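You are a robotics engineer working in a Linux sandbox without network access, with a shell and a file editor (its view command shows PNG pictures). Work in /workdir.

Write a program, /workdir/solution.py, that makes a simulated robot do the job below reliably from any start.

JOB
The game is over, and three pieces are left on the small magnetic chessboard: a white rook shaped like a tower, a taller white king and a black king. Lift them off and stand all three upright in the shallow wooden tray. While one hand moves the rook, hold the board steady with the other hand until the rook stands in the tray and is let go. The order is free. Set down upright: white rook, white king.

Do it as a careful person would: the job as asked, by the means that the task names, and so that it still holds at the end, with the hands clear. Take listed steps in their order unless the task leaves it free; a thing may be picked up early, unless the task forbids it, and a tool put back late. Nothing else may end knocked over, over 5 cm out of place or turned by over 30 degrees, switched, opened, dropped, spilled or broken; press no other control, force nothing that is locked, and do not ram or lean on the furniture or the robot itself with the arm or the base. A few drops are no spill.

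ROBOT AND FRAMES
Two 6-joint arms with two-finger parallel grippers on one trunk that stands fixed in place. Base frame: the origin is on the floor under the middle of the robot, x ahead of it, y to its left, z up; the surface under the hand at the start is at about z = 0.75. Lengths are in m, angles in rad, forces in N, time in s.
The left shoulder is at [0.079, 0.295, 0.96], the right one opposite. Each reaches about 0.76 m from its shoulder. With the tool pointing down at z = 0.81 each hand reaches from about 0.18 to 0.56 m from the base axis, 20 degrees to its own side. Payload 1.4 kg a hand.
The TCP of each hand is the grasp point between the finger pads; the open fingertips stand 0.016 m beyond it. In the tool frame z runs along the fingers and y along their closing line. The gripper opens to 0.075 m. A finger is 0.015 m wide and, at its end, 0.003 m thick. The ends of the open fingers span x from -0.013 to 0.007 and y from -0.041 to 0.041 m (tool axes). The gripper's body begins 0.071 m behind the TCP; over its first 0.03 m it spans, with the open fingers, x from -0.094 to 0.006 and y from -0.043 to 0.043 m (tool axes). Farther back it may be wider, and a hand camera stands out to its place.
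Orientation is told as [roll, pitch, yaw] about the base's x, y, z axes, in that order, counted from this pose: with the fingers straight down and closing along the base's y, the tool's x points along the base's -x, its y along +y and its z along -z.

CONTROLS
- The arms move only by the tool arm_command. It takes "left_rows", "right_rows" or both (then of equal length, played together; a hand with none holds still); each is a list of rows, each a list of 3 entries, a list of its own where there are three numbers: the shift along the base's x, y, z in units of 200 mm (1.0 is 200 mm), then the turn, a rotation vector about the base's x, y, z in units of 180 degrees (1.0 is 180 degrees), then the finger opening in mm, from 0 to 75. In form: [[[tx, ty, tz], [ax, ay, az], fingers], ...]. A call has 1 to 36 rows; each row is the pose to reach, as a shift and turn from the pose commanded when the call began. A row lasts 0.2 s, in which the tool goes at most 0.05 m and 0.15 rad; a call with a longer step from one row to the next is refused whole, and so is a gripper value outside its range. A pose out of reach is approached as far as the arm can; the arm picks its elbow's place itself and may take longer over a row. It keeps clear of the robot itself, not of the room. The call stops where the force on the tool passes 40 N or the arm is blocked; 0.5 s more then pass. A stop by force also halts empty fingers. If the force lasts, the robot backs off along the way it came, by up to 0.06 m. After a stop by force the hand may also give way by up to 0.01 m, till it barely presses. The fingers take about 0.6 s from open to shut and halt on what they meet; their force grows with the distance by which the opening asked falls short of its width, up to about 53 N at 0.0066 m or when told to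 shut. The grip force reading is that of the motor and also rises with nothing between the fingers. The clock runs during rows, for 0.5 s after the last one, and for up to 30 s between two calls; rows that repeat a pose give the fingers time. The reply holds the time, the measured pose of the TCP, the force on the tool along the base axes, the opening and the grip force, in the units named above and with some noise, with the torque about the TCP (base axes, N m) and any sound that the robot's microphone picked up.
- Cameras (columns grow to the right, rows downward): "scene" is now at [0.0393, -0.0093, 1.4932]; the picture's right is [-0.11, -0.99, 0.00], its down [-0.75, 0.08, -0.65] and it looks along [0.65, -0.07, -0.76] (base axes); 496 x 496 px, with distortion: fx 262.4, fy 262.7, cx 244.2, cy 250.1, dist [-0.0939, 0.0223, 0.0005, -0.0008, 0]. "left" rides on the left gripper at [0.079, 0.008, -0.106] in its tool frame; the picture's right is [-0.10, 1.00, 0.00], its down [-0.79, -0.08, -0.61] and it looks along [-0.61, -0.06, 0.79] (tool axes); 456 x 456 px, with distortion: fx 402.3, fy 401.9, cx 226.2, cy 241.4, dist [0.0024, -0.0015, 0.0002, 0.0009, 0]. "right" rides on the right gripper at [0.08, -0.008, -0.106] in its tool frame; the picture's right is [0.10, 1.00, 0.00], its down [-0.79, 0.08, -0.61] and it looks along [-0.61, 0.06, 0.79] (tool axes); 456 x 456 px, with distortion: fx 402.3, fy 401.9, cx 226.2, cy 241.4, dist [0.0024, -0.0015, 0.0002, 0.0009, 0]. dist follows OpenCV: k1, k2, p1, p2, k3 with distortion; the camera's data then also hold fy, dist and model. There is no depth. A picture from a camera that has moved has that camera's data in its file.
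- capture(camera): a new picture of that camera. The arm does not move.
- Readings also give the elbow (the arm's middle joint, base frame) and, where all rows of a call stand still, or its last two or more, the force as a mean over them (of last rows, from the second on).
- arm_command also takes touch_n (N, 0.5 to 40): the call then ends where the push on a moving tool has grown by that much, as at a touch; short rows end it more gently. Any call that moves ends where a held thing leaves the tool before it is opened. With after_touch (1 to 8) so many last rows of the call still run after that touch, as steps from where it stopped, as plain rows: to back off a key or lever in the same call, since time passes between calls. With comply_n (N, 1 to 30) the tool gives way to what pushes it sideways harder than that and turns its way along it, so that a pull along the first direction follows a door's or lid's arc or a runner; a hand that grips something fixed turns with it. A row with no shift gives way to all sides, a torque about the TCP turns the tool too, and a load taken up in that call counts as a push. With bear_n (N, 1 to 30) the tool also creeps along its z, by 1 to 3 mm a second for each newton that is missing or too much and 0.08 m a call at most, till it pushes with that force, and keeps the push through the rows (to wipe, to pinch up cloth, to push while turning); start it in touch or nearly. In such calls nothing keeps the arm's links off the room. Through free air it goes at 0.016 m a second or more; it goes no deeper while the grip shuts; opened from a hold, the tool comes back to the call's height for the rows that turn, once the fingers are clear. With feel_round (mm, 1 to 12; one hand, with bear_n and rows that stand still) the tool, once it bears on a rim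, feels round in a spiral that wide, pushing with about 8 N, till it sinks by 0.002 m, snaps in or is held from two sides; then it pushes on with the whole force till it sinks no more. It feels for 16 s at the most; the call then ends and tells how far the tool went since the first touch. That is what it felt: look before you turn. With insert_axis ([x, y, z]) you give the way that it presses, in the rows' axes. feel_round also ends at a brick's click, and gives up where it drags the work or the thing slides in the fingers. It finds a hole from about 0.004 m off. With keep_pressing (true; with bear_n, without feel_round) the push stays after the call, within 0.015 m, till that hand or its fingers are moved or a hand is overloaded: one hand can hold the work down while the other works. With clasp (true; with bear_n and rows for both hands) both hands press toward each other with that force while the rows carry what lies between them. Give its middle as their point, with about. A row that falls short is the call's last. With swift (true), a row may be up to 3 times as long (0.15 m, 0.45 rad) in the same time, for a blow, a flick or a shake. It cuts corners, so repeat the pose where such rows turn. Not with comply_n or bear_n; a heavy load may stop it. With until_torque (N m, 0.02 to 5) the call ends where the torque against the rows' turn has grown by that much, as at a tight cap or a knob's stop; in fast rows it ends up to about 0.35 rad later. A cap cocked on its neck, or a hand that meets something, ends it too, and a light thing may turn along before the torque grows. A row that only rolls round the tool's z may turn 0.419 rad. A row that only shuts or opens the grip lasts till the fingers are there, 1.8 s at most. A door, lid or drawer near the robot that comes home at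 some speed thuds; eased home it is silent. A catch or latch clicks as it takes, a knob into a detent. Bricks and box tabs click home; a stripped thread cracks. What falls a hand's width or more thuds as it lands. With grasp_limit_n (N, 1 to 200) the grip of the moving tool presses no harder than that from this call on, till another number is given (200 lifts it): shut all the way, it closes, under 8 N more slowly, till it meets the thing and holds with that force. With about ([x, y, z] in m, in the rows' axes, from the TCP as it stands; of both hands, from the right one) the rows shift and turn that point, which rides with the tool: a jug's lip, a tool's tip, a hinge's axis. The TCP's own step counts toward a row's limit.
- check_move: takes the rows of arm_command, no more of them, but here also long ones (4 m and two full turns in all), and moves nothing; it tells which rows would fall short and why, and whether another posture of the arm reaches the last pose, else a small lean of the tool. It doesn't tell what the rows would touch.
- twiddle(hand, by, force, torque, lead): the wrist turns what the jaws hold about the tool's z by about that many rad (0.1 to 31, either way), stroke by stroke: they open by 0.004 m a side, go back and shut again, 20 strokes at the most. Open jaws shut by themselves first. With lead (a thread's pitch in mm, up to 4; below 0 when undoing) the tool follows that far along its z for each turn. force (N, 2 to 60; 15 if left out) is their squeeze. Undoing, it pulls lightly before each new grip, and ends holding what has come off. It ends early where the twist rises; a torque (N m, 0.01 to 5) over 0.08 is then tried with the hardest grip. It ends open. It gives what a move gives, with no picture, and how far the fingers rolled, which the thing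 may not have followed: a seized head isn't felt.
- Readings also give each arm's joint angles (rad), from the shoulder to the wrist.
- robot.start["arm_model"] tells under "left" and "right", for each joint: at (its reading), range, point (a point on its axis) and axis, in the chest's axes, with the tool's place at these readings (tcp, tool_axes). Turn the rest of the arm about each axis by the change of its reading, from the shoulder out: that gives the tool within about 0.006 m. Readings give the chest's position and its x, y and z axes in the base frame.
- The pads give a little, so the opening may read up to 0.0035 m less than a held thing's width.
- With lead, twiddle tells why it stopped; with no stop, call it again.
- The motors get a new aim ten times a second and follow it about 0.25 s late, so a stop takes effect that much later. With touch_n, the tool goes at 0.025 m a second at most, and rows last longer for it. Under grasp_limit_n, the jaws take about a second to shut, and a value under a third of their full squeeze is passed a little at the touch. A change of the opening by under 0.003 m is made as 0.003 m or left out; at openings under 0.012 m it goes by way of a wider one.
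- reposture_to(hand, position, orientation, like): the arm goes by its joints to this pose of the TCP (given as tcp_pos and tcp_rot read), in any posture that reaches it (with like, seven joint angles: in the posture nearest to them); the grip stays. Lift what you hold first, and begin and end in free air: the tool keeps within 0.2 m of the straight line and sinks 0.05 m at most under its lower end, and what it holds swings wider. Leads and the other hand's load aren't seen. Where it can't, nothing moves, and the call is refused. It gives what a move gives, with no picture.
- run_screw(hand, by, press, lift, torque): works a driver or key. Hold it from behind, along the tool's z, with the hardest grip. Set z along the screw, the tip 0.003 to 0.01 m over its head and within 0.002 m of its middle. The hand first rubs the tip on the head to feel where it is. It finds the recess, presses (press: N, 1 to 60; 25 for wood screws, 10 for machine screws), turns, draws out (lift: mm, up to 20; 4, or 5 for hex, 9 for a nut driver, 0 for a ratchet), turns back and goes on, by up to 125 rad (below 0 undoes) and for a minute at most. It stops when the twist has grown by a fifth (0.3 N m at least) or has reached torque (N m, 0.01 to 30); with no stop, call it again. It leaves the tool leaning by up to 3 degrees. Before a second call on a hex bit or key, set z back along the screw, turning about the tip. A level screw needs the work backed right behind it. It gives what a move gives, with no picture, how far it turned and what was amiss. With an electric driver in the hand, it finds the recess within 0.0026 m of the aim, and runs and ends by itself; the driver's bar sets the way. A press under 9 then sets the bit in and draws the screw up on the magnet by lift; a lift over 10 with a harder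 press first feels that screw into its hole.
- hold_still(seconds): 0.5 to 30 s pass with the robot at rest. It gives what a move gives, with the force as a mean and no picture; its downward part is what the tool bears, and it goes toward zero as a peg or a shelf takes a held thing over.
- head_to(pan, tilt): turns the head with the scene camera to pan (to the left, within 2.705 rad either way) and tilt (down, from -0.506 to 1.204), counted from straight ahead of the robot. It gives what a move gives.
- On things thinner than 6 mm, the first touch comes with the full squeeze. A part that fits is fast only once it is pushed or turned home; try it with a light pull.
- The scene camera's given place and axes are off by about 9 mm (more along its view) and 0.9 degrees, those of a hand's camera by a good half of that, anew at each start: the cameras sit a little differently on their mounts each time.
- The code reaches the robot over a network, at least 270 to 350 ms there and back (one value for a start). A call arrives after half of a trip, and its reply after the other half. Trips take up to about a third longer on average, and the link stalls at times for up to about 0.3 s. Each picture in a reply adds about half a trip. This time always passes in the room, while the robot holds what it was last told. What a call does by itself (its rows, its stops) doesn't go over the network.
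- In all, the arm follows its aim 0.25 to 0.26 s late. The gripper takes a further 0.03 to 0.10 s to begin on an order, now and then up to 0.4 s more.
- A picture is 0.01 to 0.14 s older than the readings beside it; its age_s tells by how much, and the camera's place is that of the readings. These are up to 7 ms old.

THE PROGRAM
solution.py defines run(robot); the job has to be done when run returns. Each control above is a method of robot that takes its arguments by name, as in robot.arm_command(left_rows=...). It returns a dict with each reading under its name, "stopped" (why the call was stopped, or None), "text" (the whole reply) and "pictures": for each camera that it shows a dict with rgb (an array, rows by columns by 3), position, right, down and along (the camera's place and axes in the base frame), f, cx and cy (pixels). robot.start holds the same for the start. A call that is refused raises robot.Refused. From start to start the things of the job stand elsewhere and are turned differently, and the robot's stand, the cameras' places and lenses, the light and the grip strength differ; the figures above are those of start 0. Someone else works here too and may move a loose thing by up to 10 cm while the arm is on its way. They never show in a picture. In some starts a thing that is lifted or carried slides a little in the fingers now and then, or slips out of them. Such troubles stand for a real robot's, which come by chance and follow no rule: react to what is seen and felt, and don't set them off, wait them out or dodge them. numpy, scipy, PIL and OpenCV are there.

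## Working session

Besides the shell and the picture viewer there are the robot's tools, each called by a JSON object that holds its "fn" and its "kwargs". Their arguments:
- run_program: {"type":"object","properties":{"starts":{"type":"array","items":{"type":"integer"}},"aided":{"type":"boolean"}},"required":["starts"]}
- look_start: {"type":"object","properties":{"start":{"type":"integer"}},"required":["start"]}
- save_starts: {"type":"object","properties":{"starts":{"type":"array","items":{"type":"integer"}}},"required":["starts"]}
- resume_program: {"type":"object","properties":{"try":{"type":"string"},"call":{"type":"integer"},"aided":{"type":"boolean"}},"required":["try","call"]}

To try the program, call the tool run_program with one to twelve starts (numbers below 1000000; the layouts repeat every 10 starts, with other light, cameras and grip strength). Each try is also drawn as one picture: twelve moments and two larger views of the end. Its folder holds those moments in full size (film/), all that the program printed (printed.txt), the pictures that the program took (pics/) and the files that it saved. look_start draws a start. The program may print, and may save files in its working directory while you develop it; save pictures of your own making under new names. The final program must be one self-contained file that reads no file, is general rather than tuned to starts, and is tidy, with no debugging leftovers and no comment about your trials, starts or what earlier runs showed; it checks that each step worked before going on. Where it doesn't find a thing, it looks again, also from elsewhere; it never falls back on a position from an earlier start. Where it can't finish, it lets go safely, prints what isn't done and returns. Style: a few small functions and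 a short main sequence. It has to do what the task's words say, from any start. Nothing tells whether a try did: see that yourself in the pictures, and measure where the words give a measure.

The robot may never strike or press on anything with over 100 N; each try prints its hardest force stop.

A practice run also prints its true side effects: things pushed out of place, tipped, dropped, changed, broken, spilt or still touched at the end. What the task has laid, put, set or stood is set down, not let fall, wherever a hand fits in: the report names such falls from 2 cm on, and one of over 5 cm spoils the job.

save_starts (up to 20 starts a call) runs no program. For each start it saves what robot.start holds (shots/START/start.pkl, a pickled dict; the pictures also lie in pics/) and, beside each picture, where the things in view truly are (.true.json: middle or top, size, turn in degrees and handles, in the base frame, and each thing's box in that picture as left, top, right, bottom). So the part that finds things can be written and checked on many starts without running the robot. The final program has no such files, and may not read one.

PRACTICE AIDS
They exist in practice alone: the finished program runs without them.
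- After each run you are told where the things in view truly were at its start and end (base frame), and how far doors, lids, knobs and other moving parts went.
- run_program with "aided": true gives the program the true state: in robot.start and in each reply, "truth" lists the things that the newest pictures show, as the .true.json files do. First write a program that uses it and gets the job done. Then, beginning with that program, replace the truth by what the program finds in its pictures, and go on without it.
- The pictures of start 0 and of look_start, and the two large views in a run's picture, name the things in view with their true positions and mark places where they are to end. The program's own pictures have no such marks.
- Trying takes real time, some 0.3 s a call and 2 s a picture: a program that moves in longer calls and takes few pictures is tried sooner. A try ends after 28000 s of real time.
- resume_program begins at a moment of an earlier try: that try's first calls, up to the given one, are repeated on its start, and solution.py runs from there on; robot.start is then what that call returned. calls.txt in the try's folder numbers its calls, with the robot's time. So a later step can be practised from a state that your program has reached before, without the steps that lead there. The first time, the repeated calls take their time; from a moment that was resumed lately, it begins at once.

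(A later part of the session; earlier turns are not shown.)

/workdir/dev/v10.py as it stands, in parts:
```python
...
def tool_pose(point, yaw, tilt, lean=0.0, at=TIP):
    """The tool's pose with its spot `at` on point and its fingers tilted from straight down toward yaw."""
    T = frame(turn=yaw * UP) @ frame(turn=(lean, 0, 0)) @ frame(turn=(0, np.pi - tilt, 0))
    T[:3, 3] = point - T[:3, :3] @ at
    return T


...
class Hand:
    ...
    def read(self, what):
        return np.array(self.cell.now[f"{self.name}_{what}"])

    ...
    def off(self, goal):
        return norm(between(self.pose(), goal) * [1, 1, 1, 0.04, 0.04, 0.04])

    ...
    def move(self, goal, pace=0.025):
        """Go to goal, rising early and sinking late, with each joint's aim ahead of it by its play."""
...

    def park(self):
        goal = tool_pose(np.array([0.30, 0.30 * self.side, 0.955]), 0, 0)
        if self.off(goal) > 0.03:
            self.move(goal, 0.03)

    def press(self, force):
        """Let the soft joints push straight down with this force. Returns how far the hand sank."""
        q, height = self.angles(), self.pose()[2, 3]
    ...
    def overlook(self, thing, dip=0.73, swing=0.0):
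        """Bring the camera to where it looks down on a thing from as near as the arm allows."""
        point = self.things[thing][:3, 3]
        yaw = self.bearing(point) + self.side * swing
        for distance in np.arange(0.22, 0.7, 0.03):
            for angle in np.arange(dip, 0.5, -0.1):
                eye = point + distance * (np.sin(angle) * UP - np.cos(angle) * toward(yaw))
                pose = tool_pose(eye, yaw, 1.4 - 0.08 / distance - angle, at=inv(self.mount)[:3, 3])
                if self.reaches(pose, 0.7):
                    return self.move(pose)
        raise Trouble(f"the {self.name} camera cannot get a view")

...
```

{"fn": "run_program", "kwargs": {"starts": [500,501,502,503,504,505,506,507,508,509]}}

```text
start 500: the program ran to its end; ended at 242 s after 96 calls; force stops 0; side effects: none; picture: runs/035_start500/film.png
truly, at the start (base frame, m): white rook middle [0.546, 0.046, 0.77], turned -98.0 degrees; folding chessboard middle [0.566, 0.1, 0.755], turned -90.0 degrees; piece tray top [0.436, -0.004, 0.754], turned 105.0 degrees; black king middle [0.592, 0.046, 0.773], turned -90.0 degrees; wooden piece tray middle [0.436, -0.004, 0.757], turned 105.0 degrees; carton lid middle [0.649, 0.424, 0.833], turned to -0.0 degrees (shut 0.0, open 150.0); far chessboard half middle [0.635, 0.1, 0.758], turned to -0.0 degrees (shut 180.0, open 0.0); white carton middle [0.649, 0.43, 0.791], turned -90.0 degrees; clock start and pause key middle [0.465, -0.302, 0.767], slid to -0.0 (shut 0.0, open 0.002); clock plus one minute key middle [0.465, -0.326, 0.767], slid to -0.0 (shut 0.0, open 0.002); clock lever middle [0.508, -0.32, 0.8], turned to 3.5 degrees (shut -4.0, open 4.0); chess clock middle [0.495,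 -0.32, 0.773], turned -90.0 degrees; white serial lead middle [0.587, -0.178, 0.755]; thin wire offcut middle [0.69, 0.014, 0.75]; mug middle [0.51, 0.66, 0.797], turned 110.0 degrees
truly, at the end (base frame, m): white rook middle [0.432, 0.022, 0.763], turned -95.0 degrees; folding chessboard middle [0.568, 0.098, 0.755], turned -91.0 degrees; piece tray top [0.436, -0.004, 0.754], turned 105.0 degrees; black king middle [0.438, -0.004, 0.766], turned -103.0 degrees; white king middle [0.445, -0.034, 0.766], turned -110.0 degrees; clock start and pause key middle [0.465, -0.302, 0.767], slid to -0.0 (shut 0.0, open 0.002); clock plus one minute key middle [0.465, -0.326, 0.767], slid to -0.0 (shut 0.0, open 0.002); clock lever middle [0.508, -0.32, 0.8], turned to 3.5 degrees (shut -4.0, open 4.0); clock reset key middle [0.465, -0.35, 0.767], slid to -0.0 (shut 0.0, open 0.002); chess clock middle [0.495, -0.32, 0.773], turned -90.0 degrees; white serial lead middle [0.587, -0.178, 0.755]; carton lid middle [0.649, 0.424, 0.833], turned to -0.0 degrees (shut 0.0, open 150.0); wooden piece tray middle [0.436, -0.004, 0.757], turned 105.0 degrees; tester ping key middle [0.647, -0.284, 0.777], slid to -0.0 (shut 0.0, open 0.002); kitchen scale middle [0.555, -0.52, 0.759], turned -90.0 degrees; serial link tester middle [0.662, -0.299, 0.763], turned -90.0 degrees
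truly, parts that move: carton lid turns from 0 (shut) to 150 (open) degrees: -0 at the start, -0 to -0 on the way, -0 at the end; far chessboard half turns from 180 (shut) to 0 (open) degrees: -0 at the start, -0 to -0 on the way, -0 at the end; clock start and pause key slides from 0 (shut) to 2 (open) mm: -0 at the start, -0 to -0 on the way, -0 at the end; clock plus one minute key slides from 0 (shut) to 2 (open) mm: -0 at the start, -0 to -0 on the way, -0 at the end; clock lever turns from -4 (shut) to 4 (open) degrees: 3.5 at the start, 3.5 to 3.5 on the way, 3.5 at the end; clock reset key slides from 0 (shut) to 2 (open) mm: -0 at the start, -0 to -0 on the way, -0 at the end; tester ping key slides from 0 (shut) to 2 (open) mm: -0 at the start, -0 to -0 on the way, -0 at the end; tester clear key slides from 0 (shut) to 2 (open) mm: -0 at the start, -0 to -0 on the way, -0 at the end
All three pieces stand in the tray.

start 501: the program ran to its end; ended at 269 s after 98 calls; force stops 0; side effects: none; picture: runs/035_start501/film.png
truly, at the start (base frame, m): white rook middle [0.646, 0.096, 0.77], turned -98.0 degrees; folding chessboard middle [0.666, 0.15, 0.755], turned -90.0 degrees; piece tray top [0.478, -0.063, 0.754], turned -158.0 degrees; black king middle [0.692, 0.096, 0.773], turned -90.0 degrees; white king middle [0.692, 0.127, 0.773], turned -90.0 degrees; wooden piece tray middle [0.478, -0.063, 0.757], turned -158.0 degrees; far chessboard half middle [0.735, 0.15, 0.758], turned to -0.0 degrees (shut 180.0, open 0.0); clock lever middle [0.608, -0.27, 0.8], turned to 3.5 degrees (shut -4.0, open 4.0)
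truly, at the end (base frame, m): white rook middle [0.508, -0.052, 0.763], turned -101.0 degrees; folding chessboard middle [0.669, 0.146, 0.755], turned -91.0 degrees; piece tray top [0.478, -0.063, 0.754], turned -158.0 degrees; black king middle [0.48, -0.063, 0.766], turned -111.0 degrees; white king middle [0.453, -0.074, 0.766], turned -118.0 degrees; clock reset key middle [0.565, -0.3, 0.767], slid to -0.0 (shut 0.0, open 0.002); clock plus one minute key middle [0.565, -0.276, 0.767], slid to -0.0 (shut 0.0, open 0.002); clock lever middle [0.608, -0.27, 0.8], turned to 3.5 degrees (shut -4.0, open 4.0); chess clock middle [0.595, -0.27, 0.773], turned -90.0 degrees; wooden piece tray middle [0.478, -0.063, 0.757], turned -158.0 degrees; kitchen scale tare button middle [0.569, -0.525, 0.769], slid to -0.0 (shut 0.0, open 0.002); kitchen scale middle [0.655, -0.47, 0.759], turned -90.0 degrees
truly, parts that move: far chessboard half turns from 180 (shut) to 0 (open) degrees: -0 at the start, -0 to -0 on the way, -0 at the end; clock lever turns from -4 (shut) to 4 (open) degrees: 3.5 at the start, 3.5 to 3.5 on the way, 3.5 at the end; clock reset key slides from 0 (shut) to 2 (open) mm: -0 at the start, -0 to -0 on the way, -0 at the end; clock plus one minute key slides from 0 (shut) to 2 (open) mm: -0 at the start, -0 to -0 on the way, -0 at the end; clock start and pause key slides from 0 (shut) to 2 (open) mm: -0 at the start, -0 to -0 on the way, -0 at the end; carton lid turns from 0 (shut) to 150 (open) degrees: -0 at the start, -0 to -0 on the way, -0 at the end; tester ping key slides from 0 (shut) to 2 (open) mm: -0 at the start, -0 to -0 on the way, -0 at the end; kitchen scale tare button slides from 0 (shut) to 2 (open) mm: -0 at the start, -0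 to -0 on the way, -0 at the end
All three pieces stand in the tray.

start 502: the program ran to its end; ended at 251 s after 95 calls; force stops 0; side effects: none; picture: runs/035_start502/film.png
truly, at the start (base frame, m): folding chessboard middle [0.616, 0.05, 0.755], turned -90.0 degrees; piece tray top [0.49, 0.021, 0.754], turned -36.0 degrees; wooden piece tray middle [0.49, 0.021, 0.757], turned -36.0 degrees; clock reset key middle [0.515, -0.4, 0.767], slid to -0.0 (shut 0.0, open 0.002); clock plus one minute key middle [0.515, -0.376, 0.767], slid to -0.0 (shut 0.0, open 0.002); clock start and pause key middle [0.515, -0.352, 0.767], slid to -0.0 (shut 0.0, open 0.002); clock lever middle [0.558, -0.37, 0.8], turned to 3.5 degrees (shut -4.0, open 4.0); chess clock middle [0.545, -0.37, 0.773], turned -90.0 degrees; far chessboard half middle [0.685, 0.05, 0.758], turned to -0.0 degrees (shut 180.0, open 0.0); carton lid middle [0.699, 0.374, 0.833], turned to -0.0 degrees (shut 0.0, open 150.0); white carton middle [0.699, 0.38, 0.791], turned -90.0 degrees; kitchen scale middle [0.605, -0.57, 0.759], turned -90.0 degrees
truly, at the end (base frame, m): white rook middle [0.513, 0.006, 0.763], turned -91.0 degrees; folding chessboard middle [0.621, 0.049, 0.755], turned -91.0 degrees; piece tray top [0.49, 0.021, 0.754], turned -36.0 degrees; black king middle [0.492, 0.026, 0.766], turned -81.0 degrees; white king middle [0.465, 0.039, 0.766], turned -96.0 degrees; clock plus one minute key middle [0.515, -0.376, 0.767], slid to -0.0 (shut 0.0, open 0.002); clock reset key middle [0.515, -0.4, 0.767], slid to -0.0 (shut 0.0, open 0.002); clock lever middle [0.558, -0.37, 0.8], turned to 3.5 degrees (shut -4.0, open 4.0); chess clock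 middle [0.545, -0.37, 0.773], turned -90.0 degrees; wooden piece tray middle [0.49, 0.021, 0.757], turned -36.0 degrees; white serial lead middle [0.637, -0.228, 0.755]; carton lid middle [0.699, 0.374, 0.833], turned to -0.0 degrees (shut 0.0, open 150.0); mug middle [0.56, 0.61, 0.797], turned 110.0 degrees
truly, parts that move: clock reset key slides from 0 (shut) to 2 (open) mm: -0 at the start, -0 to -0 on the way, -0 at the end; clock plus one minute key slides from 0 (shut) to 2 (open) mm: -0 at the start, -0 to -0 on the way, -0 at the end; clock start and pause key slides from 0 (shut) to 2 (open) mm: -0 at the start, -0 to -0 on the way, -0 at the end; clock lever turns from -4 (shut) to 4 (open) degrees: 3.5 at the start, 3.5 to 3.5 on the way, 3.5 at the end; far chessboard half turns from 180 (shut) to 0 (open) degrees: -0 at the start, -0 to -0 on the way, -0 at the end; carton lid turns from 0 (shut) to 150 (open) degrees: -0 at the start, -0 to -0 on the way, -0 at the end; tester ping key slides from 0 (shut) to 2 (open) mm: -0 at the start, -0 to -0 on the way, -0 at the end; tester clear key slides from 0 (shut) to 2 (open) mm: -0 at the start, -0 to -0 on the way, -0 at the end
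Not seen standing in the tray: black king

start 503: the program ran to its end; ended at 256 s after 100 calls; force stops 0; side effects: none; picture: runs/035_start503/film.png
truly, at the start (base frame, m): white rook middle [0.646, -0.004, 0.77], turned -98.0 degrees; folding chessboard middle [0.666, 0.05, 0.755], turned -90.0 degrees; piece tray top [0.513, 0.01, 0.754], turned -131.0 degrees; black king middle [0.692, -0.004, 0.773], turned -90.0 degrees; white king middle [0.692, 0.027, 0.773], turned -90.0 degrees; wooden piece tray middle [0.513, 0.01, 0.757], turned -131.0 degrees; chess clock middle [0.595, -0.37, 0.773], turned -90.0 degrees; white serial lead middle [0.687, -0.228, 0.755]
truly, at the end (base frame, m): white rook middle [0.531, 0.031, 0.763], turned -93.0 degrees; folding chessboard middle [0.676, 0.048, 0.755], turned -90.0 degrees; piece tray top [0.513, 0.01, 0.754], turned -131.0 degrees; black king middle [0.515, 0.012, 0.766], turned -80.0 degrees; white king middle [0.495, -0.01, 0.766], turned -102.0 degrees; clock start and pause key middle [0.565, -0.352, 0.767], slid to -0.0 (shut 0.0, open 0.002); clock plus one minute key middle [0.565, -0.376, 0.767], slid to -0.0 (shut 0.0, open 0.002); clock reset key middle [0.565, -0.4, 0.767], slid to -0.0 (shut 0.0, open 0.002); clock lever middle [0.608, -0.37, 0.8], turned to 3.5 degrees (shut -4.0, open 4.0); chess clock middle [0.595, -0.37, 0.773], turned -90.0 degrees; wooden piece tray middle [0.513, 0.01, 0.757], turned -131.0 degrees; white serial lead middle [0.687, -0.228, 0.755]
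truly, parts that move: clock lever turns from -4 (shut) to 4 (open) degrees: 3.5 at the start, 3.5 to 3.5 on the way, 3.5 at the end; far chessboard half turns from 180 (shut) to 0 (open) degrees: -0 at the start, -0 to -0 on the way, -0 at the end; carton lid turns from 0 (shut) to 150 (open) degrees: -0 at the start, -0 to -0 on the way, -0 at the end; clock start and pause key slides from 0 (shut) to 2 (open) mm: -0 at the start, -0 to -0 on the way, -0 at the end; clock plus one minute key slides from 0 (shut) to 2 (open) mm: -0 at the start, -0 to -0 on the way, -0 at the end; clock reset key slides from 0 (shut) to 2 (open) mm: -0 at the start, -0 to -0 on the way, -0 at the end
All three pieces stand in the tray.

start 504: the program ran to its end; ended at 247 s after 93 calls; force stops 0; side effects: none; picture: runs/035_start504/film.png
truly, at the start (base frame, m): white rook middle [0.496, -0.004, 0.77], turned -98.0 degrees; folding chessboard middle [0.516, 0.05, 0.755], turned -90.0 degrees; piece tray top [0.423, -0.241, 0.754], turned -13.0 degrees; black king middle [0.542, -0.004, 0.773], turned -90.0 degrees; white king middle [0.542, 0.027, 0.773], turned -90.0 degrees; wooden piece tray middle [0.423, -0.241, 0.757], turned -13.0 degrees; clock start and pause key middle [0.415, -0.352, 0.767], slid to -0.0 (shut 0.0, open 0.002); clock lever middle [0.458, -0.37, 0.8], turned to 3.5 degrees (shut -4.0, open 4.0); white serial lead middle [0.537, -0.228, 0.755]; chess clock middle [0.445, -0.37, 0.773], turned -90.0 degrees; white jack plug middle [0.515, -0.314, 0.754], turned 9.0 degrees; far chessboard half middle [0.585, 0.05, 0.758], turned to -0.0 degrees (shut 180.0, open 0.0); grey serial plug middle [0.606, -0.148, 0.766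], turned -47.0 degrees; beige serial lead middle [0.608, -0.184, 0.754]; yellow gender changer middle [0.637, -0.12, 0.766], turned -47.0 degrees; carton lid middle [0.599, 0.374, 0.833], turned to -0.0 degrees (shut 0.0, open 150.0)
truly, at the end (base frame, m): white rook middle [0.454, -0.246, 0.763], turned -121.0 degrees; folding chessboard middle [0.517, 0.05, 0.755], turned -91.0 degrees; piece tray top [0.423, -0.241, 0.754], turned -12.0 degrees; black king middle [0.427, -0.242, 0.766], turned -110.0 degrees; white king middle [0.395, -0.235, 0.766], turned -110.0 degrees; clock start and pause key middle [0.415, -0.352, 0.767], slid to -0.0 (shut 0.0, open 0.002); clock lever middle [0.458, -0.37, 0.8], turned to 3.5 degrees (shut -4.0, open 4.0); clock plus one minute key middle [0.415, -0.376, 0.767], slid to -0.0 (shut 0.0, open 0.002); clock reset key middle [0.415, -0.4, 0.767], slid to -0.0 (shut 0.0, open 0.002); wooden piece tray middle [0.423, -0.241, 0.757], turned -12.0 degrees; chess clock middle [0.445, -0.37, 0.773], turned -90.0 degrees; white jack plug middle [0.515, -0.314, 0.754], turned 9.0 degrees; white serial lead middle [0.537, -0.228, 0.755]; carton lid middle [0.599, 0.374, 0.833], turned to -0.0 degrees (shut 0.0, open 150.0); tester ping key middle [0.597, -0.334, 0.777], slid to -0.0 (shut 0.0, open 0.002); tester clear key middle [0.597, -0.376, 0.777], slid to -0.0 (shut 0.0, open 0.002)
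truly, parts that move: clock start and pause key slides from 0 (shut) to 2 (open) mm: -0 at the start, -0 to -0 on the way, -0 at the end; clock lever turns from -4 (shut) to 4 (open) degrees: 3.5 at the start, 3.5 to 3.5 on the way, 3.5 at the end; far chessboard half turns from 180 (shut) to 0 (open) degrees: -0 at the start, -0 to -0 on the way, -0 at the end; carton lid turns from 0 (shut) to 150 (open) degrees: -0 at the start, -0 to -0 on the way, -0 at the end; clock plus one minute key slides from 0 (shut) to 2 (open) mm: -0 at the start, -0 to -0 on the way, -0 at the end; clock reset key slides from 0 (shut) to 2 (open) mm: -0 at the start, -0 to -0 on the way, -0 at the end; tester ping key slides from 0 (shut) to 2 (open) mm: -0 at the start, -0 to -0 on the way, -0 at the end; tester clear key slides from 0 (shut) to 2 (open) mm: -0 at the start, -0 to -0 on the way, -0 at the end
All three pieces stand in the tray.

start 505: the program ran to its end; ended at 249 s after 97 calls; force stops 0; side effects: none; picture: runs/035_start505/film.png
truly, at the start (base frame, m): folding chessboard middle [0.516, 0.05, 0.755], turned -90.0 degrees; piece tray top [0.337, -0.188, 0.754], turned -70.0 degrees; black king middle [0.542, -0.004, 0.773], turned -90.0 degrees; white king middle [0.542, 0.027, 0.773], turned -90.0 degrees; wooden piece tray middle [0.337, -0.188, 0.757], turned -70.0 degrees; clock start and pause key middle [0.415, -0.352, 0.767], slid to -0.0 (shut 0.0, open 0.002); far chessboard half middle [0.585, 0.05, 0.758], turned to -0.0 degrees (shut 180.0, open 0.0); clock lever middle [0.458, -0.37, 0.8], turned to 3.5 degrees (shut -4.0, open 4.0); clock plus one minute key middle [0.415, -0.376, 0.767], slid to -0.0 (shut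 0.0, open 0.002); chess clock middle [0.445, -0.37, 0.773], turned -90.0 degrees; clock reset key middle [0.415, -0.4, 0.767], slid to -0.0 (shut 0.0, open 0.002); white serial lead middle [0.537, -0.228, 0.755]; carton lid middle [0.599, 0.374, 0.833], turned to -0.0 degrees (shut 0.0, open 150.0); thin wire offcut middle [0.64, -0.036, 0.75]; grey serial plug middle [0.606, -0.148, 0.766], turned -47.0 degrees; beige serial lead middle [0.608, -0.184, 0.754]
truly, at the end (base frame, m): white rook middle [0.327, -0.162, 0.763], turned -104.0 degrees; folding chessboard middle [0.519, 0.049, 0.755], turned -90.0 degrees; piece tray top [0.337, -0.188, 0.754], turned -70.0 degrees; black king middle [0.338, -0.188, 0.766], turned -98.0 degrees; white king middle [0.347, -0.215, 0.766], turned -102.0 degrees; clock start and pause key middle [0.415, -0.352, 0.767], slid to -0.0 (shut 0.0, open 0.002); clock lever middle [0.458, -0.37, 0.8], turned to 3.5 degrees (shut -4.0, open 4.0); clock plus one minute key middle [0.415, -0.376, 0.767], slid to -0.0 (shut 0.0, open 0.002); wooden piece tray middle [0.337, -0.188, 0.757], turned -70.0 degrees; clock reset key middle [0.415, -0.4, 0.767], slid to -0.0 (shut 0.0, open 0.002); chess clock middle [0.445, -0.37, 0.773], turned -90.0 degrees; white jack plug middle [0.515, -0.314, 0.754], turned 9.0 degrees; white serial lead middle [0.537, -0.228, 0.755]; carton lid middle [0.599, 0.374, 0.833], turned to -0.0 degrees (shut 0.0, open 150.0); tester ping key middle [0.597, -0.334, 0.777], slid to -0.0 (shut 0.0, open 0.002); tester clear key middle [0.597, -0.376, 0.777], slid to -0.0 (shut 0.0, open 0.002)
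truly, parts that move: clock start and pause key slides from 0 (shut) to 2 (open) mm: -0 at the start, -0 to -0 on the way, -0 at the end; far chessboard half turns from 180 (shut) to 0 (open) degrees: -0 at the start, -0 to -0 on the way, -0 at the end; clock lever turns from -4 (shut) to 4 (open) degrees: 3.5 at the start, 3.5 to 3.5 on the way, 3.5 at the end; clock plus one minute key slides from 0 (shut) to 2 (open) mm: -0 at the start, -0 to -0 on the way, -0 at the end; clock reset key slides from 0 (shut) to 2 (open) mm: -0 at the start, -0 to -0 on the way, -0 at the end; carton lid turns from 0 (shut) to 150 (open) degrees: -0 at the start, -0 to -0 on the way, -0 at the end; tester ping key slides from 0 (shut) to 2 (open) mm: -0 at the start, -0 to -0 on the way, -0 at the end; tester clear key slides from 0 (shut) to 2 (open) mm: -0 at the start, -0 to -0 on the way, -0 at the end
All three pieces stand in the tray.

start 506: the program ran to its end; ended at 250 s after 94 calls; force stops 0; side effects: none; picture: runs/035_start506/film.png
truly, at the start (base frame, m): folding chessboard middle [0.566, 0.1, 0.755], turned -90.0 degrees; piece tray top [0.349, -0.046, 0.754], turned -162.0 degrees; black king middle [0.592, 0.046, 0.773], turned -90.0 degrees; white king middle [0.592, 0.077, 0.773], turned -90.0 degrees; wooden piece tray middle [0.349, -0.046, 0.757], turned -162.0 degrees; clock start and pause key middle [0.465, -0.302, 0.767], slid to -0.0 (shut 0.0, open 0.002); clock plus one minute key middle [0.465, -0.326, 0.767], slid to -0.0 (shut 0.0, open 0.002); clock lever middle [0.508, -0.32, 0.8], turned to 3.5 degrees (shut -4.0, open 4.0); chess clock middle [0.495, -0.32, 0.773], turned -90.0 degrees; clock reset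 key middle [0.465, -0.35, 0.767], slid to -0.0 (shut 0.0, open 0.002); far chessboard half middle [0.635, 0.1, 0.758], turned to -0.0 degrees (shut 180.0, open 0.0); white serial lead middle [0.587, -0.178, 0.755]; carton lid middle [0.649, 0.424, 0.833], turned to -0.0 degrees (shut 0.0, open 150.0); thin wire offcut middle [0.69, 0.014, 0.75]; beige serial lead middle [0.658, -0.134, 0.754]; grey serial plug middle [0.656, -0.098, 0.766], turned -47.0 degrees
truly, at the end (base frame, m): white rook middle [0.375, -0.04, 0.763], turned -117.0 degrees; folding chessboard middle [0.567, 0.096, 0.755], turned -91.0 degrees; piece tray top [0.349, -0.046, 0.754], turned -161.0 degrees; black king middle [0.349, -0.047, 0.766], turned -117.0 degrees; white king middle [0.323, -0.056, 0.766], turned -120.0 degrees; clock start and pause key middle [0.465, -0.302, 0.767], slid to -0.0 (shut 0.0, open 0.002); clock plus one minute key middle [0.465, -0.326, 0.767], slid to -0.0 (shut 0.0, open 0.002); clock reset key middle [0.465, -0.35, 0.767], slid to -0.0 (shut 0.0, open 0.002); clock lever middle [0.508, -0.32, 0.8], turned to 3.5 degrees (shut -4.0, open 4.0); chess clock middle [0.495, -0.32, 0.773], turned -90.0 degrees; wooden piece tray middle [0.349, -0.046, 0.757], turned -161.0 degrees; white serial lead middle [0.587, -0.178, 0.755]; carton lid middle [0.649, 0.424, 0.833], turned to -0.0 degrees (shut 0.0, open 150.0); tester ping key middle [0.647, -0.284, 0.777], slid to -0.0 (shut 0.0, open 0.002); kitchen scale middle [0.555, -0.52, 0.759], turned -90.0 degrees; serial link tester middle [0.662, -0.299, 0.763], turned -90.0 degrees
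truly, parts that move: clock start and pause key slides from 0 (shut) to 2 (open) mm: -0 at the start, -0 to -0 on the way, -0 at the end; clock plus one minute key slides from 0 (shut) to 2 (open) mm: -0 at the start, -0 to -0 on the way, -0 at the end; clock lever turns from -4 (shut) to 4 (open) degrees: 3.5 at the start, 3.5 to 3.5 on the way, 3.5 at the end; clock reset key slides from 0 (shut) to 2 (open) mm: -0 at the start, -0 to -0 on the way, -0 at the end; far chessboard half turns from 180 (shut) to 0 (open) degrees: -0 at the start, -0 to -0 on the way, -0 at the end; carton lid turns from 0 (shut) to 150 (open) degrees: -0 at the start, -0 to -0 on the way, -0 at the end; tester ping key slides from 0 (shut) to 2 (open) mm: -0 at the start, -0 to -0 on the way, -0 at the end; tester clear key slides from 0 (shut) to 2 (open) mm: -0 at the start, -0 to -0 on the way, -0 at the end
Not seen standing in the tray: black king

start 507: the program ran to its end; ended at 247 s after 97 calls; force stops 0; side effects: none; picture: runs/035_start507/film.png
truly, at the start (base frame, m): white rook middle [0.496, 0.096, 0.77], turned -98.0 degrees; folding chessboard middle [0.516, 0.15, 0.755], turned -90.0 degrees; piece tray top [0.326, -0.02, 0.754], turned -95.0 degrees; black king middle [0.542, 0.096, 0.773], turned -90.0 degrees; white king middle [0.542, 0.127, 0.773], turned -90.0 degrees; wooden piece tray middle [0.326, -0.02, 0.757], turned -95.0 degrees; clock start and pause key middle [0.415, -0.252, 0.767], slid to -0.0 (shut 0.0, open 0.002); far chessboard half middle [0.585, 0.15, 0.758], turned to -0.0 degrees (shut 180.0, open 0.0); clock lever middle [0.458, -0.27, 0.8], turned to 3.5 degrees (shut -4.0, open 4.0); chess clock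 middle [0.445, -0.27, 0.773], turned -90.0 degrees; white serial lead middle [0.537, -0.128, 0.755]; thin wire offcut middle [0.64, 0.064, 0.75]; grey serial plug middle [0.606, -0.048, 0.766], turned -47.0 degrees; beige serial lead middle [0.608, -0.084, 0.754]; round power plug middle [0.679, 0.046, 0.814], turned -90.0 degrees; carton lid middle [0.598, 0.474, 0.833], turned to -0.0 degrees (shut 0.0, open 150.0)
truly, at the end (base frame, m): white rook middle [0.327, 0.008, 0.763], turned -89.0 degrees; folding chessboard middle [0.519, 0.151, 0.755], turned -91.0 degrees; piece tray top [0.326, -0.02, 0.754], turned -95.0 degrees; black king middle [0.329, -0.019, 0.766], turned -113.0 degrees; white king middle [0.325, -0.047, 0.766], turned -141.0 degrees; clock lever middle [0.458, -0.27, 0.8], turned to 3.5 degrees (shut -4.0, open 4.0); clock reset key middle [0.415, -0.3, 0.767], slid to -0.0 (shut 0.0, open 0.002); clock plus one minute key middle [0.415, -0.276, 0.767], slid to -0.0 (shut 0.0, open 0.002); clock start and pause key middle [0.415, -0.252, 0.767], slid to -0.0 (shut 0.0, open 0.002); chess clock middle [0.445, -0.27, 0.773], turned -90.0 degrees; kitchen scale middle [0.505, -0.47, 0.759], turned -90.0 degrees; tester clear key middle [0.597, -0.276, 0.777], slid to -0.0 (shut 0.0, open 0.002); wooden piece tray middle [0.326, -0.02, 0.757], turned -95.0 degrees; white serial lead middle [0.537, -0.128, 0.755]; carton lid middle [0.598, 0.474, 0.833], turned to -0.0 degrees (shut 0.0, open 150.0); serial link tester middle [0.612, -0.249, 0.763], turned -90.0 degrees
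truly, parts that move: clock start and pause key slides from 0 (shut) to 2 (open) mm: -0 at the start, -0 to -0 on the way, -0 at the end; far chessboard half turns from 180 (shut) to 0 (open) degrees: -0 at the start, -0 to -0 on the way, -0 at the end; clock lever turns from -4 (shut) to 4 (open) degrees: 3.5 at the start, 3.5 to 3.5 on the way, 3.5 at the end; carton lid turns from 0 (shut) to 150 (open) degrees: -0 at the start, -0 to -0 on the way, -0 at the end; clock reset key slides from 0 (shut) to 2 (open) mm: -0 at the start, -0 to -0 on the way, -0 at the end; clock plus one minute key slides from 0 (shut) to 2 (open) mm: -0 at the start, -0 to -0 on the way, -0 at the end; tester clear key slides from 0 (shut) to 2 (open) mm: -0 at the start, -0 to -0 on the way, -0 at the end; tester ping key slides from 0 (shut) to 2 (open) mm: -0 at the start, -0 to -0 on the way, -0 at the end
Not seen standing in the tray: black king

start 508: the program ran to its end; ended at 261 s after 100 calls; force stops 0; side effects: none; picture: runs/035_start508/film.png
truly, at the start (base frame, m): white rook middle [0.496, 0.046, 0.77], turned -98.0 degrees; folding chessboard middle [0.516, 0.1, 0.755], turned -90.0 degrees; piece tray top [0.343, -0.052, 0.754], turned -71.0 degrees; black king middle [0.542, 0.046, 0.773], turned -90.0 degrees; white king middle [0.542, 0.077, 0.773], turned -90.0 degrees; wooden piece tray middle [0.343, -0.052, 0.757], turned -71.0 degrees; clock start and pause key middle [0.415, -0.302, 0.767], slid to -0.0 (shut 0.0, open 0.002); clock lever middle [0.458, -0.32, 0.8], turned to 3.5 degrees (shut -4.0, open 4.0); white serial lead middle [0.537, -0.178, 0.755]; chess clock middle [0.445, -0.32, 0.773], turned -90.0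 degrees; white jack plug middle [0.515, -0.264, 0.754], turned 9.0 degrees; beige serial lead middle [0.608, -0.134, 0.754]; grey serial plug middle [0.606, -0.098, 0.766], turned -47.0 degrees; yellow gender changer middle [0.637, -0.07, 0.766], turned -47.0 degrees; serial link tester middle [0.612, -0.299, 0.763], turned -90.0 degrees; far chessboard half middle [0.585, 0.1, 0.758], turned to -0.0 degrees (shut 180.0, open 0.0)
truly, at the end (base frame, m): white rook middle [0.336, -0.023, 0.763], turned -94.0 degrees; folding chessboard middle [0.519, 0.096, 0.755], turned -91.0 degrees; piece tray top [0.343, -0.052, 0.754], turned -71.0 degrees; black king middle [0.344, -0.049, 0.766], turned -101.0 degrees; white king middle [0.351, -0.08, 0.766], turned -87.0 degrees; clock lever middle [0.458, -0.32, 0.8], turned to 3.5 degrees (shut -4.0, open 4.0); clock start and pause key middle [0.415, -0.302, 0.767], slid to -0.0 (shut 0.0, open 0.002); clock plus one minute key middle [0.415, -0.326, 0.767], slid to -0.0 (shut 0.0, open 0.002); clock reset key middle [0.415, -0.35, 0.767], slid to -0.0 (shut 0.0, open 0.002); chess clock middle [0.445, -0.32, 0.773], turned -90.0 degrees; white jack plug middle [0.515, -0.264, 0.754], turned 9.0 degrees; wooden piece tray middle [0.343, -0.052, 0.757], turned -71.0 degrees; white serial lead middle [0.537, -0.178, 0.755]; carton lid middle [0.599, 0.424, 0.833], turned to -0.0 degrees (shut 0.0, open 150.0); tester ping key middle [0.597, -0.284, 0.777], slid to -0.0 (shut 0.0, open 0.002); kitchen scale middle [0.505, -0.52, 0.759], turned -90.0 degrees
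truly, parts that move: clock start and pause key slides from 0 (shut) to 2 (open) mm: -0 at the start, -0 to -0 on the way, -0 at the end; clock lever turns from -4 (shut) to 4 (open) degrees: 3.5 at the start, 3.5 to 3.5 on the way, 3.5 at the end; far chessboard half turns from 180 (shut) to 0 (open) degrees: -0 at the start, -0 to -0 on the way, -0 at the end; carton lid turns from 0 (shut) to 150 (open) degrees: -0 at the start, -0 to -0 on the way, -0 at the end; clock plus one minute key slides from 0 (shut) to 2 (open) mm: -0 at the start, -0 to -0 on the way, -0 at the end; clock reset key slides from 0 (shut) to 2 (open) mm: -0 at the start, -0 to -0 on the way, -0 at the end; tester ping key slides from 0 (shut) to 2 (open) mm: -0 at the start, -0 to -0 on the way, -0 at the end; tester clear key slides from 0 (shut) to 2 (open) mm: -0 at the start, -0 to -0 on the way, -0 at the end
All three pieces stand in the tray.

start 509: the program ran to its end; ended at 254 s after 95 calls; force stops 0; side effects: none; picture: runs/035_start509/film.png
truly, at the start (base frame, m): white rook middle [0.596, -0.004, 0.77], turned -98.0 degrees; folding chessboard middle [0.616, 0.05, 0.755], turned -90.0 degrees; piece tray top [0.442, -0.038, 0.754], turned 128.0 degrees; black king middle [0.642, -0.004, 0.773], turned -90.0 degrees; white king middle [0.642, 0.027, 0.773], turned -90.0 degrees; wooden piece tray middle [0.442, -0.038, 0.757], turned 128.0 degrees; clock lever middle [0.558, -0.37, 0.8], turned to 3.5 degrees (shut -4.0, open 4.0); white serial lead middle [0.637, -0.228, 0.755]; chess clock middle [0.545, -0.37, 0.773], turned -90.0 degrees; grey serial plug middle [0.706, -0.148, 0.766], turned -47.0 degrees; beige serial lead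 middle [0.708, -0.184, 0.754]; yellow gender changer middle [0.737, -0.12, 0.766], turned -47.0 degrees; far chessboard half middle [0.685, 0.05, 0.758], turned to -0.0 degrees (shut 180.0, open 0.0); thin wire offcut middle [0.74, -0.036, 0.75]; beige serial plug middle [0.761, -0.092, 0.761], turned -90.0 degrees; round power plug middle [0.779, -0.054, 0.814], turned -90.0 degrees
truly, at the end (base frame, m): white rook middle [0.461, -0.061, 0.763], turned -97.0 degrees; folding chessboard middle [0.622, 0.049, 0.755], turned -91.0 degrees; piece tray top [0.442, -0.038, 0.754], turned 128.0 degrees; black king middle [0.447, -0.037, 0.766], turned -83.0 degrees; white king middle [0.425, -0.015, 0.766], turned -108.0 degrees; clock plus one minute key middle [0.515, -0.376, 0.767], slid to -0.0 (shut 0.0, open 0.002); clock reset key middle [0.515, -0.4, 0.767], slid to -0.0 (shut 0.0, open 0.002); clock lever middle [0.558, -0.37, 0.8], turned to 3.5 degrees (shut -4.0, open 4.0); chess clock middle [0.545, -0.37, 0.773], turned -90.0 degrees; wooden piece tray middle [0.442, -0.038, 0.757], turned 128.0 degrees; white serial lead middle [0.637, -0.228, 0.755]; carton lid middle [0.699, 0.374, 0.833], turned to -0.0 degrees (shut 0.0, open 150.0); mug middle [0.56, 0.61, 0.797], turned 110.0 degrees; kitchen scale tare button middle [0.519, -0.625, 0.769], slid to -0.0 (shut 0.0, open 0.002); tester ping key middle [0.697, -0.334, 0.777], slid to -0.0 (shut 0.0, open 0.002)
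truly, parts that move: clock lever turns from -4 (shut) to 4 (open) degrees: 3.5 at the start, 3.5 to 3.5 on the way, 3.5 at the end; far chessboard half turns from 180 (shut) to 0 (open) degrees: -0 at the start, -0 to -0 on the way, -0 at the end; carton lid turns from 0 (shut) to 150 (open) degrees: -0 at the start, -0 to -0 on the way, -0 at the end; kitchen scale tare button slides from 0 (shut) to 2 (open) mm: -0 at the start, -0 to -0 on the way, -0 at the end; clock start and pause key slides from 0 (shut) to 2 (open) mm: -0 at the start, -0 to -0 on the way, -0 at the end; clock plus one minute key slides from 0 (shut) to 2 (open) mm: -0 at the start, -0 to -0 on the way, -0 at the end; tester ping key slides from 0 (shut) to 2 (open) mm: -0 at the start, -0 to -0 on the way, -0 at the end; tester clear key slides from 0 (shut) to 2 (open) mm: -0 at the start, -0 to -0 on the way, -0 at the end
Not seen standing in the tray: black king
```

```bash
cd /workdir; ls runs/035_start502/pics | tail -8; python3 - <<'EOF'
import glob,cv2,numpy as np
rows=[]
for s in (502,506,507,509):
    f=sorted(glob.glob(f'runs/035_start{s}/pics/*.png'))[-2:]
    rows.append(np.vstack([cv2.resize(cv2.imread(x)[0:260,80:380],None,fx=1.2,fy=1.2,interpolation=cv2.INTER_CUBIC) for x in f]))
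cv2.imwrite('/tmp/o.png',np.hstack(rows))
EOF
```

```text
105_left.json
105_left.png
113_left.json
113_left.png
117_left.json
117_left.png
121_right.json
121_right.png
```

View /tmp/o.png

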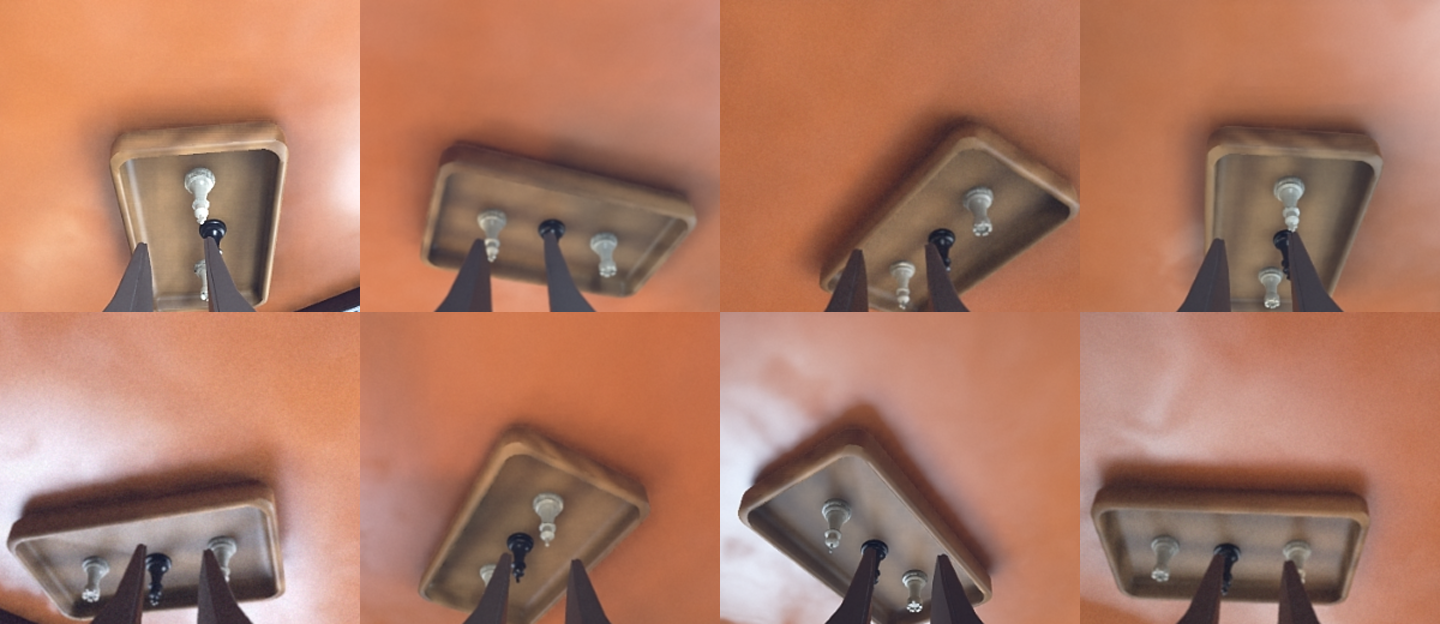

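```bash
cd /workdir; python3 - <<'EOF'
s=open('dev/v10.py').read()
def rep(a,b):
    global s
    assert s.count(a)==1,(s.count(a),a)
    s=s.replace(a,b)
rep('''        """Bring the camera to where it looks down on a thing from as near as the arm allows."""
        point = self.things[thing][:3, 3]
''','''        """Bring the camera to where it looks down on a thing, past the fingertips, from as near as the arm allows."""
        point, size = self.things[thing][:3, 3], {"board": 0.08, "tray": 0.045}[thing]
''')
rep("1.4 - 0.08 / distance - angle","1.4 - size / distance - angle")
rep('''    def park(self):
        goal = tool_pose(np.array([0.30, 0.30 * self.side, 0.955]), 0, 0)
        if self.off(goal) > 0.03:
            self.move(goal, 0.03)
''','''    def park(self):
        """Take the empty hand aside. From there on its fingers open wide, out of the camera's way."""
        goal = tool_pose(np.array([0.30, 0.30 * self.side, 0.955]), 0, 0)
        if self.off(goal) > 0.03:
            self.move(goal, 0.03)
        self.jaws = 75
''')
open('dev/v10.py','w').write(s)
EOF
python3 dev/strip.py dev/v10.py solution.py; grep -n "park()\|jaws" solution.py
```

```text
leftover log(
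983 lines
488:        self.jaws, self.pressing = 75, False
537:        return {f"{self.name}_rows": [[list(step[:3] / 0.2), list(step[3:] / np.pi), self.jaws] for step in steps]}
595:        self.jaws = 75
605:        self.jaws = opening
609:        return self.jaws == 0 and self.read("opening") > 0.002
787:            hand.park()
795:        hand.park()
820:    hand.jaws = 0
834:    hand.park()
840:    hand.jaws = 21
913:        other.park()
965:        hand.park()
970:            hand.park()
```

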